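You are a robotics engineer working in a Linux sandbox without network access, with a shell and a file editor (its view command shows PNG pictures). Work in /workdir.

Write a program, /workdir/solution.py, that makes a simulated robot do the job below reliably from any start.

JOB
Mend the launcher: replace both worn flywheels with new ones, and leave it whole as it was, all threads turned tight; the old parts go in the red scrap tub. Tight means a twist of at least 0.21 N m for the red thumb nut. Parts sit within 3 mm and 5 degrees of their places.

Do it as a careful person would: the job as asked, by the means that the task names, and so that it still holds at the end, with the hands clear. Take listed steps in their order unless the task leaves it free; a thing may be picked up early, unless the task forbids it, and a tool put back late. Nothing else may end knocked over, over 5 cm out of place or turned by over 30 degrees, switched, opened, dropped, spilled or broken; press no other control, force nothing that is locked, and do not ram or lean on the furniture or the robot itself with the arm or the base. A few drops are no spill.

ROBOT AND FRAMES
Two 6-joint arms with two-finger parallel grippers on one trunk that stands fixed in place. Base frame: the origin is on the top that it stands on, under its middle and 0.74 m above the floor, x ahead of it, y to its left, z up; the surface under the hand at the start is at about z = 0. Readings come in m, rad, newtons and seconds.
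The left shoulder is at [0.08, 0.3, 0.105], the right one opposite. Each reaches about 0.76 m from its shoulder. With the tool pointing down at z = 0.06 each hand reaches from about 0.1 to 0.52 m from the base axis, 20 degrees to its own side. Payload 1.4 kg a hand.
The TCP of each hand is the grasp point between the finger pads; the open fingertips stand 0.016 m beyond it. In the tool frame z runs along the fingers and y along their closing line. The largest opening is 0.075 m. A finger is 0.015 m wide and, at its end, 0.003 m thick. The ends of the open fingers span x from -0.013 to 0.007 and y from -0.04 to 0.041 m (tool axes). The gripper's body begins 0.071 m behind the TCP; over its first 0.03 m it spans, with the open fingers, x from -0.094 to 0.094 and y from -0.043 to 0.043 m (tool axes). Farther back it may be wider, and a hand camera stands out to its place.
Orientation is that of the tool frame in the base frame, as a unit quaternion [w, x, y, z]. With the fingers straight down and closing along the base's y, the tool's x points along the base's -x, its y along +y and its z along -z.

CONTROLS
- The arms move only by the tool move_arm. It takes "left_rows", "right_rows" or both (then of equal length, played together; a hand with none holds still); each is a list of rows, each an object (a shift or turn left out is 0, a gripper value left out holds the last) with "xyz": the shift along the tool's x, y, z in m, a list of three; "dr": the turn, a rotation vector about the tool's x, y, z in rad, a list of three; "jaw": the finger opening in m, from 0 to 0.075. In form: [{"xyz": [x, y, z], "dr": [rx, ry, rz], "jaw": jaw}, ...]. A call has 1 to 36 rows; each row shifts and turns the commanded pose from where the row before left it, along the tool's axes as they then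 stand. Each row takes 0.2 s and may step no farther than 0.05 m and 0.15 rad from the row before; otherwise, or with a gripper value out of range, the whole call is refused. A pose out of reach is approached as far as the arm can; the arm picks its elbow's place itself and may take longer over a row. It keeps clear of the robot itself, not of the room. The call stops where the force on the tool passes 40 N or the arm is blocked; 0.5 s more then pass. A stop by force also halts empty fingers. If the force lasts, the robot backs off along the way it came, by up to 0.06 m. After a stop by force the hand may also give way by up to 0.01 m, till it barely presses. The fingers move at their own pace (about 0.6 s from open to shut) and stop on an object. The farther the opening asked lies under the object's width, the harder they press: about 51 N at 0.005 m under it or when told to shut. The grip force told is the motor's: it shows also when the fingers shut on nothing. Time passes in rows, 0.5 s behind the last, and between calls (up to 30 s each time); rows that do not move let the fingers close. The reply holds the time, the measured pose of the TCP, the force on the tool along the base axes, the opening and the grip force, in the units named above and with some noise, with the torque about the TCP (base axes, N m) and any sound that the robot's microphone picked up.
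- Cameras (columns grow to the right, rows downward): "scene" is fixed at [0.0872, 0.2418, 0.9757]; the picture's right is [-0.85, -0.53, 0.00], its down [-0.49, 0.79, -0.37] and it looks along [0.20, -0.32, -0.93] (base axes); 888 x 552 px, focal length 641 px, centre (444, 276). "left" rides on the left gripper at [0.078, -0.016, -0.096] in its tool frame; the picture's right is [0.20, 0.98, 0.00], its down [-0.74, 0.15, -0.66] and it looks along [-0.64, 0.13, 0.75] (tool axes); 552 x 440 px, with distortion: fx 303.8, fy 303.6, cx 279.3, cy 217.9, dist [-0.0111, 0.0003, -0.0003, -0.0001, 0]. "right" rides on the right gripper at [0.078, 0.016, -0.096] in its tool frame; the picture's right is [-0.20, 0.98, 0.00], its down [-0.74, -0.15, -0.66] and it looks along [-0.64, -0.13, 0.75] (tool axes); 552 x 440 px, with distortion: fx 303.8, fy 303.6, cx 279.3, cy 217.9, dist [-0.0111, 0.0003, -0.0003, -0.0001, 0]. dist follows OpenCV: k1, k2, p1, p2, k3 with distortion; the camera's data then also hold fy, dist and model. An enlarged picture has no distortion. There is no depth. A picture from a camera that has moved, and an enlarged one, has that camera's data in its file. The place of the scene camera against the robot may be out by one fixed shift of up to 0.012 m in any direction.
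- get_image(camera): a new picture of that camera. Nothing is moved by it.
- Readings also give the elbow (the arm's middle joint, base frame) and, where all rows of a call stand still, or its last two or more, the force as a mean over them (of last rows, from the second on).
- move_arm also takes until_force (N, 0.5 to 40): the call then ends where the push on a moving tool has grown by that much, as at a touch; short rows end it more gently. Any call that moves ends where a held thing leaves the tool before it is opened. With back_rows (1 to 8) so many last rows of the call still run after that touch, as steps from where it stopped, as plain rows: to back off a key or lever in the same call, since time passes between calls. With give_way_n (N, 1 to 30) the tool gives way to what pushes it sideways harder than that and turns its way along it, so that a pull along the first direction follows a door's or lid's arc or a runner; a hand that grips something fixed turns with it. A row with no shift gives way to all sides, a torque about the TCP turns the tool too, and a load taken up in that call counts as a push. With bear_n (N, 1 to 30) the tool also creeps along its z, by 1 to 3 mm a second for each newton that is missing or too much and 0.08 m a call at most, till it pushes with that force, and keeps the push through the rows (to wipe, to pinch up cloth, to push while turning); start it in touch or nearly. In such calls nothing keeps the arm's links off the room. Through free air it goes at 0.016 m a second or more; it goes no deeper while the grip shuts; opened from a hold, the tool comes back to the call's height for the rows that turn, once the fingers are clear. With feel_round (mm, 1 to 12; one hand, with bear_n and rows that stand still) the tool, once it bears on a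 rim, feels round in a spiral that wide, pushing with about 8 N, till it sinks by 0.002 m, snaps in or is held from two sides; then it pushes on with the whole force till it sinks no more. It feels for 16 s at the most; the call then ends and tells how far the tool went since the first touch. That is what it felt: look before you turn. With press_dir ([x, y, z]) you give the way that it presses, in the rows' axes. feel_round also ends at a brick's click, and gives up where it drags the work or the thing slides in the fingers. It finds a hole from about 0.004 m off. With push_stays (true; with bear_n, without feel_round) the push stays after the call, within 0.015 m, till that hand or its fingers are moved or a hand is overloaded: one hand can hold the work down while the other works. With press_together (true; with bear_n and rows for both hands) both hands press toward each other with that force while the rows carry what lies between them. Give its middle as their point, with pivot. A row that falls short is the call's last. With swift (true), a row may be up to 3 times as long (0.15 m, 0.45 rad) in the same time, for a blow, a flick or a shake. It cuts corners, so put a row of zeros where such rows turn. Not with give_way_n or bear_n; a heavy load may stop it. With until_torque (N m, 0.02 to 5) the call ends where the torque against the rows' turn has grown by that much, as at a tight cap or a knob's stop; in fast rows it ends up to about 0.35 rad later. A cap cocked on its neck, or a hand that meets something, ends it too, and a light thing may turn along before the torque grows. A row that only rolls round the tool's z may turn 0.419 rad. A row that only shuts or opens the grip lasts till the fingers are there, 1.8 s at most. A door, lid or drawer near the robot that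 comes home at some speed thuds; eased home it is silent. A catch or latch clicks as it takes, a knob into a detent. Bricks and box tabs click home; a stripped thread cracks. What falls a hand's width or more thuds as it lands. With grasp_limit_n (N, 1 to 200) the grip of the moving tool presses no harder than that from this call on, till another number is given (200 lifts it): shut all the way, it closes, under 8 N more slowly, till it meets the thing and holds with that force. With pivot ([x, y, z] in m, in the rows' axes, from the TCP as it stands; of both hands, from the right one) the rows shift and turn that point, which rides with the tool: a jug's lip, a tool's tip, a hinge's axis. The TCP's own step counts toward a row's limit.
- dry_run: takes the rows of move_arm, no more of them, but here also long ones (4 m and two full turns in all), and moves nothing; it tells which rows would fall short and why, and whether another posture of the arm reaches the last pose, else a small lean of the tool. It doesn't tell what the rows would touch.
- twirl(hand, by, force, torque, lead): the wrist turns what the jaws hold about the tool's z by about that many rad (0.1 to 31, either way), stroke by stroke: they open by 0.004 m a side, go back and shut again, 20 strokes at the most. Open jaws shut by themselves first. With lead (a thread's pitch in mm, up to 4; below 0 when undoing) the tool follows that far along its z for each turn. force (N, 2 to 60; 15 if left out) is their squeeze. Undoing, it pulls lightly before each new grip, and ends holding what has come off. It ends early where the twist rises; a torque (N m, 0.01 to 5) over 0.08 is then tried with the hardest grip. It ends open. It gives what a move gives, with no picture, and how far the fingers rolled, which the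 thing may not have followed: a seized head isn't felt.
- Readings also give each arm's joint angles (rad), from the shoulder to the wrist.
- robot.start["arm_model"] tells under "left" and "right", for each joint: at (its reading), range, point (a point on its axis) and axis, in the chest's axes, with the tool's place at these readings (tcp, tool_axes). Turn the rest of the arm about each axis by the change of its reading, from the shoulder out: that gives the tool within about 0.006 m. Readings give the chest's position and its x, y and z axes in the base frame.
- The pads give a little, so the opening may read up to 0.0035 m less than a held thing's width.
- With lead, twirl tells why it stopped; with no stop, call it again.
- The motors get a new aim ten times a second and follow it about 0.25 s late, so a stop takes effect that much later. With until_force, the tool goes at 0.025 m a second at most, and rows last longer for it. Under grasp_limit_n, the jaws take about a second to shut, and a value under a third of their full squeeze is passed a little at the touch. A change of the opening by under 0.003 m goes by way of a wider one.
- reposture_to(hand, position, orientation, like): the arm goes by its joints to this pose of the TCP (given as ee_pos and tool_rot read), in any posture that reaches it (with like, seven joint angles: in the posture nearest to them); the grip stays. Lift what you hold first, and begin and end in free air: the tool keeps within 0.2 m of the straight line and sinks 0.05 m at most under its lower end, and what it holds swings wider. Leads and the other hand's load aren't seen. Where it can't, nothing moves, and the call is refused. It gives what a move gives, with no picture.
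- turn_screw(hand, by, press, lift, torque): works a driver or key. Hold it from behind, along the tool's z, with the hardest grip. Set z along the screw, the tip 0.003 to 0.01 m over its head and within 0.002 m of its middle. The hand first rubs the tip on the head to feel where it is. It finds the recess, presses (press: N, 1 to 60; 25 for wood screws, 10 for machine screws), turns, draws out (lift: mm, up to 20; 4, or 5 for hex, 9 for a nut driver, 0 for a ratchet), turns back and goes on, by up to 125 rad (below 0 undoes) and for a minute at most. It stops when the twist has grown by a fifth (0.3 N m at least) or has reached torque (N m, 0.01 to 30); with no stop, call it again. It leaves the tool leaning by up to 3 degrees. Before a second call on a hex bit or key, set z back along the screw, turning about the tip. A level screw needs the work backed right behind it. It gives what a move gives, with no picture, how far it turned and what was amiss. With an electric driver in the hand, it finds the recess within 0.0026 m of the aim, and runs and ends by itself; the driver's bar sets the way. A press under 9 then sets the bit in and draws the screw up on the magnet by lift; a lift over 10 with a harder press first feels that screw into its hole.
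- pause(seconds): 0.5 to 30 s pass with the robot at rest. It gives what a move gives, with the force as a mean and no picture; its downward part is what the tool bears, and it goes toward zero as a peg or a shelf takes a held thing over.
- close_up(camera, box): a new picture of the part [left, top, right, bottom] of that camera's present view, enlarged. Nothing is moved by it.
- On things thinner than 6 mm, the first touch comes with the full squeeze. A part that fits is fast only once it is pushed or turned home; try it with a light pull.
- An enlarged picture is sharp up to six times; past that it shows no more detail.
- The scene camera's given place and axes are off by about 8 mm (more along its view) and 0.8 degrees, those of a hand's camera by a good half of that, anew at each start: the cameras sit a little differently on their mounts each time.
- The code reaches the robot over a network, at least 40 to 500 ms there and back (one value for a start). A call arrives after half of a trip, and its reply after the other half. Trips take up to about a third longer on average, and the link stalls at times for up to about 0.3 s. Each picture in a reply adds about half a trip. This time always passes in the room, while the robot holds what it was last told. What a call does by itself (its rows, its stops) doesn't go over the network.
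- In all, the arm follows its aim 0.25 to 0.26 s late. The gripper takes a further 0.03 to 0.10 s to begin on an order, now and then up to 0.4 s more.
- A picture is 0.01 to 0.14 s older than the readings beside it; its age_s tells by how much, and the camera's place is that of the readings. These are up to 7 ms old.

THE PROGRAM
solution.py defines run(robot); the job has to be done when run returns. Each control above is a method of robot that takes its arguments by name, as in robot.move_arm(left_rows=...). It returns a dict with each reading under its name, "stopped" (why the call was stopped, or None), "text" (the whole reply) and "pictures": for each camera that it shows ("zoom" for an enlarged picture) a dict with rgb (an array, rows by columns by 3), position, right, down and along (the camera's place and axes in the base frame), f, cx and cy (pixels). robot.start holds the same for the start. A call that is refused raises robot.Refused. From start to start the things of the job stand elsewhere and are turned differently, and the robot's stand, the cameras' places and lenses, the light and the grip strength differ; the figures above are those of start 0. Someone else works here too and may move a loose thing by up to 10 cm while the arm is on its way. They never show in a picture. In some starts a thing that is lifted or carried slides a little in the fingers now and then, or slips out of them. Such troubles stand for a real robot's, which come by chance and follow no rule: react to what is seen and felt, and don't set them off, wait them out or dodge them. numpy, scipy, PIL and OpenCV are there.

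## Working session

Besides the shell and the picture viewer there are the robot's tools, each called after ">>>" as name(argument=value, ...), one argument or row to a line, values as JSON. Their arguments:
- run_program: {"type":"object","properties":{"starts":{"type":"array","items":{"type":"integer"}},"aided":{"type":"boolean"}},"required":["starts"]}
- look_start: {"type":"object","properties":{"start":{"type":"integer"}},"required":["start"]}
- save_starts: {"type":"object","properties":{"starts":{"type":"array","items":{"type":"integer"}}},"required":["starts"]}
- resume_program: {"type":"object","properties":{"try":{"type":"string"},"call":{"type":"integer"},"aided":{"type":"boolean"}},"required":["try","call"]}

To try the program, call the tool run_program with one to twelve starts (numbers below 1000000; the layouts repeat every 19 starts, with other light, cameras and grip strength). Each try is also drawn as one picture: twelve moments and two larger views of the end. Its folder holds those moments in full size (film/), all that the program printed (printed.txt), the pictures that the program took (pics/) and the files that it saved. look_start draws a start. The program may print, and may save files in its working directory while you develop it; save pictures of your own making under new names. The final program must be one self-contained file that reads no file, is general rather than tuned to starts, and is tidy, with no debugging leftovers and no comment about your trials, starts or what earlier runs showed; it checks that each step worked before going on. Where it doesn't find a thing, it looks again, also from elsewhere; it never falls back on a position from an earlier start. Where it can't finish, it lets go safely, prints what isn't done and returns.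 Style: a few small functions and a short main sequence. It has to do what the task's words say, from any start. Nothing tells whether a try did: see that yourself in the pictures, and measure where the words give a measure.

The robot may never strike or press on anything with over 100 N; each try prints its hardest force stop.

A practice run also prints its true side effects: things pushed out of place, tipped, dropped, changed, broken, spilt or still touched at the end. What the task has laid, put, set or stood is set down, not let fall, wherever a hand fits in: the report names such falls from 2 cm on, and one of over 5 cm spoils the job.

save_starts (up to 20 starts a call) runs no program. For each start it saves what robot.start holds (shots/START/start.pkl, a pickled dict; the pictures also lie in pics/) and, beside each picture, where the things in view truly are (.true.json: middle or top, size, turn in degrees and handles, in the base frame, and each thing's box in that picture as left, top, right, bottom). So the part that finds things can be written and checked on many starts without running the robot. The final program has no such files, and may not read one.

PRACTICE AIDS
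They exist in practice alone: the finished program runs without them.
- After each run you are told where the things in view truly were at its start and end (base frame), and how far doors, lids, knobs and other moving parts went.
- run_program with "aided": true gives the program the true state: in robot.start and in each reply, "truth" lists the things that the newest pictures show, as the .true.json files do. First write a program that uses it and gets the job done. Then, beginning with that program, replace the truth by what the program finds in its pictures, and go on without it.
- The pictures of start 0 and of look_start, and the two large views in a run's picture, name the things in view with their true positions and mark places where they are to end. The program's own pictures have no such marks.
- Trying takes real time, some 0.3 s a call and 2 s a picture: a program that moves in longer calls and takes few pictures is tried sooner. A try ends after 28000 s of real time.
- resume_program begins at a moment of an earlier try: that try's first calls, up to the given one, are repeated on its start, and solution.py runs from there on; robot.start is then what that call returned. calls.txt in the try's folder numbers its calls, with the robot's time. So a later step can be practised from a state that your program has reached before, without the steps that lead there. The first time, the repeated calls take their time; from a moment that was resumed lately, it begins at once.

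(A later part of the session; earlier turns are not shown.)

```bash
cd /workdir && cat src/h_*.py src/i_*.py dev/debug.py dev/n.sh
```

```text
# ---------------------------------------------------------------- thumb nuts

TIGHT = 0.35  # N m read beyond the wrist's friction; leaves room for the reading's error
AJAR = 0.042
FULL_GRIP = 200
SLIPPING_GRIP = 30  # lets the nut slip in the fingers long before its thread could strip


class Spanner:
    """A hand at a nut on its stud. It keeps count of how many turns the nut stands off its seat."""

    def __init__(self, bench, hand, nut, hold, rise):
        self.hand, self.nut, self.hold, self.turns = hand, nut, hold, rise / PITCH
        cost = awkwardness(bench.heights(nut), hand, NUT, hold, seat_spots(bench, nut))[0]
        self.low, self.high = ROLLS[list(widest_arc(cost))]
        if self.high - self.low < 0.4:
            raise Trouble("there is no room to turn the thumb nut")

    def poses(self, rolls, turns):
        return raised(tools(self.hand, NUT, self.hold, self.nut.place, rolls), np.clip(PITCH * turns, 0, THREAD))

    @property
    def roll(self):
        return twist(self.hand.tool @ inv(self.poses([0], 0)[0]))[5]

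    def stroke(self, to, squeeze=None, **options):
        """Rolls about the stud, with the nut gripped or, given no squeeze, with the jaws ajar."""
        hand, start = self.hand, self.roll
        rolls = np.linspace(start, to, int(abs(to - start) * (1 + 4 * tilt_of(self.hold)) / 0.42) + 2)[1:]
        gain = 1 / (2 * np.pi) if squeeze else 0.0
        way = self.poses(rolls, self.turns + gain * (rolls - start))
        try:
            hand.play(0 if squeeze else AJAR, *way, swing=0.44, swift=True, grasp_limit_n=squeeze or FULL_GRIP, **options)
        finally:
            self.turns += gain * (self.roll - start)
        if squeeze and not hand.holds(self.nut):
            raise Trouble("the thumb nut is not between the fingers")
        return way[-1]

    def unscrew(self):
        """Turns the nut off its thread; ends holding it, and gives the tool's pose."""
        while self.turns < 10:
            top = self.stroke(self.high, FULL_GRIP)
            if PITCH * self.turns > THREAD + 0.0003:
                height = self.hand.tool[2, 3]
                self.hand.play(raised(top, 0.008), raised(top, 0.008))
                if self.hand.tool[2, 3] - height > 0.0035:
                    return top
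                self.hand.play(top)
            self.stroke(self.low)
        raise Trouble("the thumb nut does not come off")

    def turn_tight(self):
        """Turns the nut on in small steps with the full grip; tells whether it came to stand up to TIGHT."""
        rolls = np.arange(min(self.high, (self.low + self.high) / 2 + 0.45), self.low, -0.06)[:13]
        self.stroke(rolls[0])
        self.hand.play(*self.poses(rolls[1:3], self.turns))
        friction = self.hand.steady_twist()
        for T in self.poses(rolls[3:], self.turns):
            self.hand.play(0, T, grasp_limit_n=FULL_GRIP)
            if self.hand.steady_twist() - friction > TIGHT and self.hand.holds(self.nut):
                return True
        return False

    def screw(self):
        """Runs the nut down its stud and turns it tight."""
        for _ in range(int(12 * 2 * np.pi / (self.high - self.low))):
            self.stroke(self.high)
            try:
                self.stroke(self.low, SLIPPING_GRIP, until_torque=0.2)
                seated = self.turns < -2
            except Stopped:
                seated = True
            if seated and self.turn_tight():
                return
        raise Trouble("the thumb nut does not get tight")


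# ---------------------------------------------------------------- taking and putting

def approach(bench, hand, thing, hold):
    """Looks at a thing and brings the fingers round it; gives the tool's pose and the thing's rise off its seat."""
    choice = costs(bench.heights(thing), hand, thing.kind, hold, thing.place[None]).argmin()
    planned = tools(hand, thing.kind, hold, thing.place)[choice]
    hand.play(OPEN)
    rise = look(bench, hand, thing, raised(planned, 0.05))
    grip, rise = tools(hand, thing.kind, hold, thing.place)[choice], rise * (rise > 0.002)
    if apart(planned, grip) > 0.012 or abs(twist(inv(planned) @ grip)[5]) > 0.1:
        raise Trouble(f"the {thing.name} has moved")
    hand.play(thing.kind.grip.width + 0.018)
    come_down(bench, hand, raised(grip, rise + 0.022), 0.003)
    seen = thing.place
    if thing.on is None and (not bench.locate(hand.view(), thing) or apart(seen, thing.place) > 0.005):
        raise Trouble(f"the {thing.name} is still moving")
    hand.settle(raised(grip, rise), 0.001)
    if thing.on is bench.launcher:
        bench.launcher_pushed()
    return raised(grip, rise), rise


def pick(bench, hand, thing, hold):
    """Takes a thing from the table or off the launcher."""
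    grip, rise = approach(bench, hand, thing, hold)
    clearance = thing.kind.grip.entry - rise if thing.on is bench.launcher else 0.015
    if thing.on is bench.launcher and thing.kind is NUT:
        grip, clearance = Spanner(bench, hand, thing, hold, rise).unscrew(), NUT.grip.entry - THREAD
    else:
        hand.play(0, grasp_limit_n=FULL_GRIP)
        if not hand.holds(thing):
            raise Trouble(f"the fingers missed the {thing.name}")
    hand.load, hand.hold, thing.place, thing.on = thing, hold, None, None
    hand.play(*column(hand, grip, grip[2, 3] + clearance + 0.022)[1:])
    if not hand.holds(thing) or hand.tool[2, 3] < grip[2, 3] + clearance:
        raise Trouble(f"the {thing.name} did not come along")


def aim(bench, hand, spots, landmark, height):
    """Takes the load over the best spot and looks from there; gives the tool's final pose."""
    thing = hand.load
    cost = costs(bench.heights(), hand, thing.kind, hand.hold, spots) + 2 * apart(spots, hand.tool)[:, None]
    if not len(spots) or cost.min() == np.inf:
        raise Trouble(f"the {thing.name} cannot be put down as it is held")
    best, choice = np.unravel_index(cost.argmin(), cost.shape)
    spot, before = spots[best], landmark and landmark.place
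    planned = tools(hand, thing.kind, hand.hold, spot)[choice]
    look(bench, hand, landmark, raised(planned, height))
    if landmark:
        spot = landmark.place @ inv(before) @ spot
    elif tightness(bench.heights(), spot, underside(thing.kind)) > 0.6:
        raise Trouble(f"something lies where the {thing.name} was to go")
    goal = tools(hand, thing.kind, hand.hold, spot)[choice]
    if apart(planned, goal) > 0.02 or hand.slack(goal) < -0.04:
        raise Trouble(f"the place for the {thing.name} has shifted")
    return goal


def withdraw(hand, T, opening):
    """Eases off to T, opens the fingers and lifts them clear."""
    hand.play(T, opening)
    hand.play(*column(hand, T, T[2, 3] + 0.04)[1:], OPEN)


def let_go(bench, hand, goal, on=None):
    """Leaves the load where it has come to rest over the goal, and looks at it; gives its rise off its seat."""
    thing, hand.load, rest = hand.load, None, raised(goal, -hand.miss(goal)[2])
    thing.on = on
    bench.set_place(thing, on.place @ thing.seat if on else upright(rest @ inv(hand.hold)))
    withdraw(hand, rest, thing.kind.grip.width + 0.009)
    return look(bench, hand, thing, raised(goal, 0.055))


def set_down(bench, hand, spots, landmark=None):
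    """Sets the load down on the table or in the tub."""
    goal = aim(bench, hand, spots, landmark, 0.06)
    come_down(bench, hand, raised(goal, 0.04 if landmark else 0.02), 0.002)
    hand.play(*raised(goal, np.array([0.012, 0.006, 0.002, -0.002, -0.006, -0.006])))
    if hand.miss(goal)[2] < -0.012:
        raise Trouble(f"something is under the {hand.load.name}")
    let_go(bench, hand, goal)


def started(bench, hand):
    """Whether all of the load has sunk below the top of its shaft or studs."""
    thing = hand.load
    if thing.kind is GUARD:
        hand.check_load(hand.view())
    highest = apply(inv(bench.launcher.place @ thing.seat) @ hand.tool @ inv(hand.hold), underside(thing.kind))[:, 2].max()
    return thing.kind.grip.entry - highest > (0.005 if thing.kind is NUT else 0.007)


def slide_on(bench, hand):
    """Gets the load started on its shaft or studs, aiming ever farther round; gives the tool's pose at the seat."""
    thing, entry = hand.load, hand.load.kind.grip.entry
    pace = np.array([0.0018, 0.0007, 0] if thing.kind is GUARD else [0.0011, 0.0011, 0])
    for k in range(12):
        goal = aim(bench, hand, seat_spots(bench, thing), bench.launcher, entry + 0.02)
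        goal = pose(rotate(bench.launcher.place, pace * np.sqrt(k) * turned(2.4 * k)[:3, 0])) @ goal
        come_down(bench, hand, raised(goal, entry + 0.004), 0.0006)
        bench.launcher_pushed()
        for depths in ((0.0, 0.004, 0.008, 0.012, 0.012), (0.016, 0.02, 0.02)):
            hand.play(*raised(goal, entry - np.array(depths)))
            if started(bench, hand):
                return goal
        hand.play(raised(goal, entry + 0.02))
    raise Trouble(f"the {thing.name} does not go on")


def mount(bench, hand):
    """Puts a flywheel or the guard home on the launcher, or a nut on the start of its thread."""
    thing, goal = hand.load, slide_on(bench, hand)
    if thing.kind is GUARD:
        hand.play(*raised(goal, np.array([0.006, 0.001, -0.004, -0.004])))
    if thing.kind is NEW:
        for push in (-0.012, -0.002, 0.007, 0.014, 0.021):
            hand.play(raised(goal, -push))
            if "snap" in hand.text:
                break
    if let_go(bench, hand, goal, bench.launcher) > 0.0025 + THREAD * (thing.kind is NUT):
        raise Trouble(f"the {thing.name} does not sit right")


# ---------------------------------------------------------------- the job

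def make_safe(bench, hand):
    """After a trouble: sets down what the hand still holds, and gets the fingers clear."""
    thing = hand.load
    for _ in range(3):
        if hand.load and hand.holds(thing):
            with suppress(Trouble):
                set_down(bench, hand, table_spots(bench, thing))
    if hand.load and hand.holds(thing):
        with suppress(Trouble):
            hand.play(*column(hand, hand.tool, 0.012), until_force=15)
    if hand.load:
        hand.load, below = None, upright(hand.tool @ inv(hand.hold))
        bench.set_place(thing, raised(below, -below[2, 3]))
    hand.sent = None
    withdraw(hand, hand.tool, min(OPEN, hand.opening + 0.012))


def get_ready(bench, thing, spots):
    """Plans a step, and takes the other hand out of the way."""
    hand, hold, stops = plan(bench, thing, spots)
    park(bench, bench.hands[hand is bench.hands[0]])
    bench.busy = hand
    return hand, hold, stops


def set_aside(bench, thing):
    if thing.on is bench.launcher:
        hand, hold, _ = get_ready(bench, thing, None)
        pick(bench, hand, thing, hold)
        set_down(bench, hand, table_spots(bench, thing))
    return True


def scrap(bench, wheel):
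    spots = tub_spots(bench, wheel)
    hand, hold, stops = get_ready(bench, wheel, spots)
    pick(bench, hand, wheel, hold)
    set_down(bench, hand, *((spots, bench.tub) if stops is None else (stops,)))
    inside = inv(bench.tub.place) @ wheel.place
    if (abs(inside[:2, 3]) < (0.06, 0.03)).all():
        wheel.on, wheel.seat = bench.tub, inside
    return wheel.on is bench.tub


def fit_on(bench, thing):
    hand, hold, stops = get_ready(bench, thing, seat_spots(bench, thing))
    pick(bench, hand, thing, hold)
    if stops is None:
        mount(bench, hand)
    else:
        set_down(bench, hand, stops)
    return thing.on is bench.launcher


def tighten(bench, nut):
    if nut.on is not bench.launcher and not fit_on(bench, nut):
        return False
    hand, hold, _ = get_ready(bench, nut, None)
    grip, rise = approach(bench, hand, nut, hold)
    Spanner(bench, hand, nut, hold, rise).screw()
    withdraw(hand, hand.tool, AJAR)
    if look(bench, hand, nut, raised(grip, 0.05 - rise)) > 0.002:
        raise Trouble("the thumb nut is not down on the guard")
    return True


def persist(bench, step, thing):
    """Does a step until it has worked, starting over after each trouble."""
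    for _ in range(8):
        bench.busy = None
        try:
            for wanted in (bench.launcher, bench.tub, thing):
                if wanted.lost:
                    search(bench, wanted)
            if step(bench, thing):
                return
        except Trouble as trouble:
            print(f"Trying again: {trouble}.")
            if bench.busy:
                with suppress(Trouble):
                    make_safe(bench, bench.busy)
            else:
                thing.lost = thing.on is None
    raise GiveUp(f"every attempt with the {thing.name} failed")


def get_bearings(bench, launcher):
    """Finds the launcher, calibrates both hands on it, then finds the rest and the free table."""
    views = search(bench, launcher)
    for view in views:
        bench.locate(view, launcher)
        bench.note_table(view)
    for hand in bench.hands:
        calibrate(bench, hand)
    for thing in (bench.tub, *bench.new):
        search(bench, thing, views)
    bench.bare[:] = False
    for view in views:
        bench.note_table(view)
    for new, worn in zip(*(sorted(wheels, key=lambda wheel: wheel.place[1, 3]) for wheels in (bench.new, bench.worn))):
        new.seat = worn.seat
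    return True


def run(robot):
    bench = Bench(robot)
    to_do = [(get_bearings, bench.launcher)]
    to_do += [(set_aside, thing) for thing in (*bench.nuts, bench.guard)]
    to_do += [(scrap, wheel) for wheel in bench.worn]
    to_do += [(fit_on, thing) for thing in (*bench.new, bench.guard)]
    to_do += [(tighten, nut) for nut in bench.nuts]
    try:
        while to_do:
            persist(bench, *to_do[0])
            del to_do[0]
        print("The launcher is mended.")
    except (GiveUp, robot.Refused) as reason:
        print(f"Stopping: {reason}. Not done:",
              ", ".join(f"{step.__name__.replace('_', ' ')} ({thing.name})" for step, thing in to_do))
    for hand in bench.hands:
        with suppress(Trouble, robot.Refused):
            if hand.load:
                make_safe(bench, hand)
            park(bench, hand)


# ======== dev logging
import pickle as _pk, time as _time, functools as _ft
np.set_printoptions(precision=2, suppress=True, linewidth=220)
_S = dict(t=0, n=0, truth=None, calls=0, bench=None, t0=_time.time())
def note(*a):
    with open('notes.txt', 'a') as f: print(f"[{_S['calls']} {_S['t']:.0f}]", *a, file=f)
class _Robot:
    def __init__(s, r): s._r = r; s.start = r.start; s.Refused = r.Refused
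    def __getattr__(s, k):
        f = getattr(s._r, k)
        def g(*a, **kw):
            r = f(*a, **kw); _S['calls'] += 1; _S['t'] = r.get('t', _S['t']); _S['truth'] = r.get('truth', _S['truth']); _S['last'] = r
            extra = [l for l in r['text'].split('\n') if not l.startswith(('left_', 'right_', 'chest', 't:', 'left joints', 'right joints'))]
            if k != 'get_image' and (extra or r['stopped']): note('      reply', r['stopped'], ' | '.join(extra)[:260])
            return r
        return g
def _truth(*names):
    return ' '.join(f"<{t['name'][:5]} {np.array(t.get('centre', t.get('top'))) * 1000} {t['yaw']} {t.get('tilt')}>" for t in _S['truth'] or [] if any(n in t['name'] for n in names))
def _changes():
    now = {f"<{t['name'].replace('red ', '')[:5]} {' '.join(str(round(v * 1000)) for v in t.get('centre', t.get('top')))} y{t['yaw']:.0f} t{t.get('tilt')}>" for t in _S['truth'] or []}
    new = now - _S.setdefault('seen', set()); _S['seen'] |= now
    return ' '.join(sorted(new))
def _draw(view, T, parts, tag):
    im = view.image.astype(np.uint8); hidden = view.hidden.copy()
    for p in parts:
        e, u, n = view.outline(apply(T, p.points), hidden); view.cover(hidden, apply(T, p.points)); ok = np.zeros(len(u), bool)
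        if p.inside and len(u):
            w, ok = view.borders(p, u, n, 3); ok &= np.linalg.norm(w - u, axis=1) < 1.2
        for a, o in zip(u, ok): cv2.circle(im, tuple(np.rint(a * 16).astype(int).tolist()), 10, ((0, 255, 255) if o else (255, 255, 0)) if p.inside else (0, 0, 255), -1, cv2.LINE_AA, 4)
    cv2.imwrite(f"fit_{getattr(view, 'call', 0):04d}_{tag}.jpg", im[:340, :, ::-1])
def _wrap(owner, name, after=None, before=None):
    f = getattr(owner, name) if owner else globals()[name]
    @_ft.wraps(f)
    def g(*a, **k):
        pre = before(*a, **k) if before else None
        r = f(*a, **k)
        if after: after(r, pre, *a, **k)
        return r
    setattr(owner, name, g) if owner else globals().__setitem__(name, g)
def _mm(T): return T[:3, 3] * 1000
def _fit(r, pre, view, *a, **k): _S['fits'] = _S.get('fits', []) + [f'{r.good}/{r.shown}']
_wrap(View, 'fit', _fit)
def _fits():
    f = _S.get('fits', []); _S['fits'] = []; return ','.join(f)
def _view(r, pre, hand, shot=None):
    r.call = _S['calls'] if shot is None else shot[0].get('call', 0)
_wrap(Hand, 'view', _view)
def _shoot(r, pre, hand):
    r[0]['call'] = _S['calls']
    with open('shots.pkl', 'ab') as f: _pk.dump(dict(call=_S['calls'], side=hand.side, shot=r, errors=hand.errors.copy(), mount=hand.mount, wood=hand.wood, hold=hand.hold, load=hand.load and hand.load.name, truth=_S['truth']), f)
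_wrap(Hand, 'shoot', _shoot)
def _loc(r, pre, bench, view, thing, **k):
    fits = _fits()
    if r is None and view.call != _S['calls']: return
    P = inv(view.hand.camera(view)) @ thing.place; e = adjoint(view.hand.mount @ pre) @ twist(inv(pre) @ P)
    d = _mm(thing.place) - _mm(view.hand.camera(view) @ pre)
    note(f"    locate {thing.name} {view.hand.side[0]}{view.call} {fits} sd={r and round(r * 1000, 1)} at {_mm(thing.place)} yaw {np.degrees(heading(thing.place)):.1f} d={d}" + (f" e={e[:3] * 1000} {np.degrees(e[3:])}" if thing.kind is LAUNCHER else ''))
    _draw(view, P, bench.parts(thing), thing.name.split()[0] + ('' if r else '_no'))
_wrap(Bench, 'locate', _loc, lambda bench, view, thing, **k: (_fits(), bench.expected(view, thing)[0])[1])
def _cl(r, pre, hand, view):
    old, hidden = pre; d = twist(inv(old) @ hand.hold); c = _mm(inv(hand.hold)) - _mm(inv(old))
    note(f"    load {hand.load.name} {_fits()} shift {c} turn {np.degrees(-d[3:])}")
    keep, view.hidden = view.hidden, hidden; _draw(view, inv(hand.hold @ hand.mount), hand.load.kind.parts, 'held'); view.hidden = keep
_wrap(Hand, 'check_load', _cl, lambda hand, view: (_fits(), (hand.hold, view.hidden.copy()))[1])
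_wrap(Bench, 'off_seat', lambda r, pre, b, v, t: note(f"    off_seat {t.name} {_fits()} {r and round(r * 1000, 1)}"))
def _play(r, pre, hand, *steps, **k):
    P = [s for s in steps if not np.isscalar(s)]; m = hand.miss(P[-1]) if P else np.zeros(6); L = _S['last']
    note(f"      {hand.side[0]} {len(steps)} at {_mm(hand.tool).round(1)} miss {(m[:3] * 1000).round(1)} {np.degrees(m[3:]).round(1)} f {np.array(L[hand.side + '_contact_force'])} m {hand.twist} w {hand.opening * 1000:.1f} g {L[hand.side + '_grip_force']}")
_wrap(Hand, 'play', _play)
_wrap(Hand, 'steady_twist', lambda r, pre, h: note('    twist', round(r, 3), 'first', pre, 'last', h.twist, _truth('nut')), lambda h: h.twist)
for _n in ('unscrew', 'screw', 'turn_tight'):
    _wrap(Spanner, _n, (lambda n: lambda r, pre, s: note(f"  {n} done {r if n == 'turn_tight' else ''} turns {s.turns:.1f}", _changes()))(_n), (lambda n: lambda s: note(f"  {n} turns {s.turns:.1f} arc {s.low:.1f} {s.high:.1f}", _changes()))(_n))
_wrap(None, 'plan', lambda r, pre, b, t, s: note(f"  plan {t.name} at {_mm(t.place)} {r[0].side} tilt {tilt_of(r[1]):.1f} relay {r[2] is not None}"))
for _n in ('pick', 'set_down', 'mount', 'slide_on', 'calibrate', 'survey', 'make_safe', 'let_go'):
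    _wrap(None, _n, (lambda n: lambda r, pre, *a, **k: note(f"  {n} done", _changes()))(_n), (lambda n: lambda *a, **k: note(f"  {n}"))(_n))
def _dump(bench, step, thing):
    note(f"MOVE {_S['n']} {step.__name__} {thing.name}  real {_time.time() - _S['t0']:.0f}")
    st = dict(state=bench.state, doubt=bench.doubt, bare=bench.bare, hands=[(h.mount, h.wood) for h in bench.hands], calls=_S['calls'],
              things=[(t.place, t.seat, t.lost, t.on and bench.things.index(t.on)) for t in bench.things], new=[bench.things.index(t) for t in bench.new])
    _pk.dump(st, open(f"state_{_S['n']:02d}.pkl", 'wb')); _S['n'] += 1
_wrap(None, 'persist', None, _dump)
_wrap(None, 'started', lambda r, pre, b, h: note('    started', r, (apply(inv(b.launcher.place @ h.load.seat) @ h.tool @ inv(h.hold), underside(h.load.kind))[:, 2].max() * 1000 - h.load.kind.grip.entry * 1000).round(1)))
def print(*a, _p=print, **k):
    if 'file' not in k: note('!!', *a)
    _p(*a, **k)
_run = run
def run(robot):
    import traceback
    try: _run(_Robot(robot))
    except Exception:
        note(traceback.format_exc()); print(traceback.format_exc()[-500:])
    note('END real', round(_time.time() - _S['t0']))
def _restore(robot, run, n, start=None):
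    """Bench as it was before step n of a run."""
    s0 = _pk.load(open(f'/workdir/shots/{start if start is not None else int(run.split("start")[1]) % 19}/start.pkl', 'rb'))
    now = dict(robot.start); robot.start = s0
    bench = Bench(robot); st = _pk.load(open(f'/workdir/runs/{run}/state_{n:02d}.pkl', 'rb'))
    bench.state[:], bench.doubt, bench.bare = st['state'], st['doubt'], st['bare']
    for h, (m, w) in zip(bench.hands, st['hands']): h.mount, h.wood = m, w
    for t, (p, s, l, o) in zip(bench.things, st['things']): t.place, t.seat, t.lost, t.on = p, s, l, (bench.things[o] if o else None)
    r = robot.pause(seconds=0.5)
    for h in bench.hands: h.take(r)
    return bench
def _rel(bench, hand):
    """True and believed offset of the load from its seat, in the tool's heading frame (mm), and yaw."""
    t = hand.load; tr = _S['truth'] or []; est = inv(bench.launcher.place @ t.seat) @ hand.tool @ inv(hand.hold)
    est_xy = rotate(turned(heading(bench.launcher.place) - heading(hand.tool)), est[:3, 3]) * 1000
    L = [x for x in tr if x['name'] == 'launcher base']; here = (hand.tool @ inv(hand.hold))[:3, 3]
    M = [x for x in tr if x['name'].endswith(t.name) and np.linalg.norm(np.array(x['centre']) - here) < 0.03]
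    if not L or not M: return f'est {est_xy}'
    yaw = np.radians(L[0]['yaw']); yaw += np.pi * (np.cos(yaw - heading(bench.launcher.place)) < 0)
    seat = pose(np.array(L[0]['centre']) * [1, 1, 0], yaw * UP) @ t.seat
    d = rotate(turned(-heading(hand.tool)), np.array(M[0]['centre']) - seat[:3, 3] - UP * {'thumb nut': 0.007, 'guard': 0.004}.get(t.name, 0.01)) * 1000
    return f"{t.name[:3]} {hand.side[0]} tilt {tilt_of(hand.hold):.1f} true {d[0]:.1f} {d[1]:.1f} {d[2]:.1f} est {est_xy[0]:.1f} {est_xy[1]:.1f} {est_xy[2]:.1f} lean {M[0].get('tilt')} dyaw {(M[0]['yaw'] - L[0]['yaw'] + 90) % 180 - 90 if t.kind is GUARD else 0}"
_wrap(None, 'come_down', lambda r, pre, b, h, T, w: note('    REL', _rel(b, h)) if w < 0.0008 else None)
#!/bin/bash
# n.sh RUN [from to [all]]
f=/workdir/runs/$1/notes.txt
if [ -n "$4" ]; then awk -F'[][ ]' -v a=$2 -v b=$3 '$2>=a && $2<=b' $f | cut -c1-170
elif [ -n "$2" ]; then awk -F'[][ ]' -v a=$2 -v b=$3 '$2>=a && $2<=b' $f | grep -v '^\[[0-9 ]*\]       [lr] [0-9]' | grep -vE '^\[[0-9 ]*\]   [a-z_]*( done )?$' | cut -c1-170
else grep -E '!!|END|started|FEEL|Error|reply' $f | grep -vE 'heard: (pop|snap)$' | cut -c1-170; fi
```

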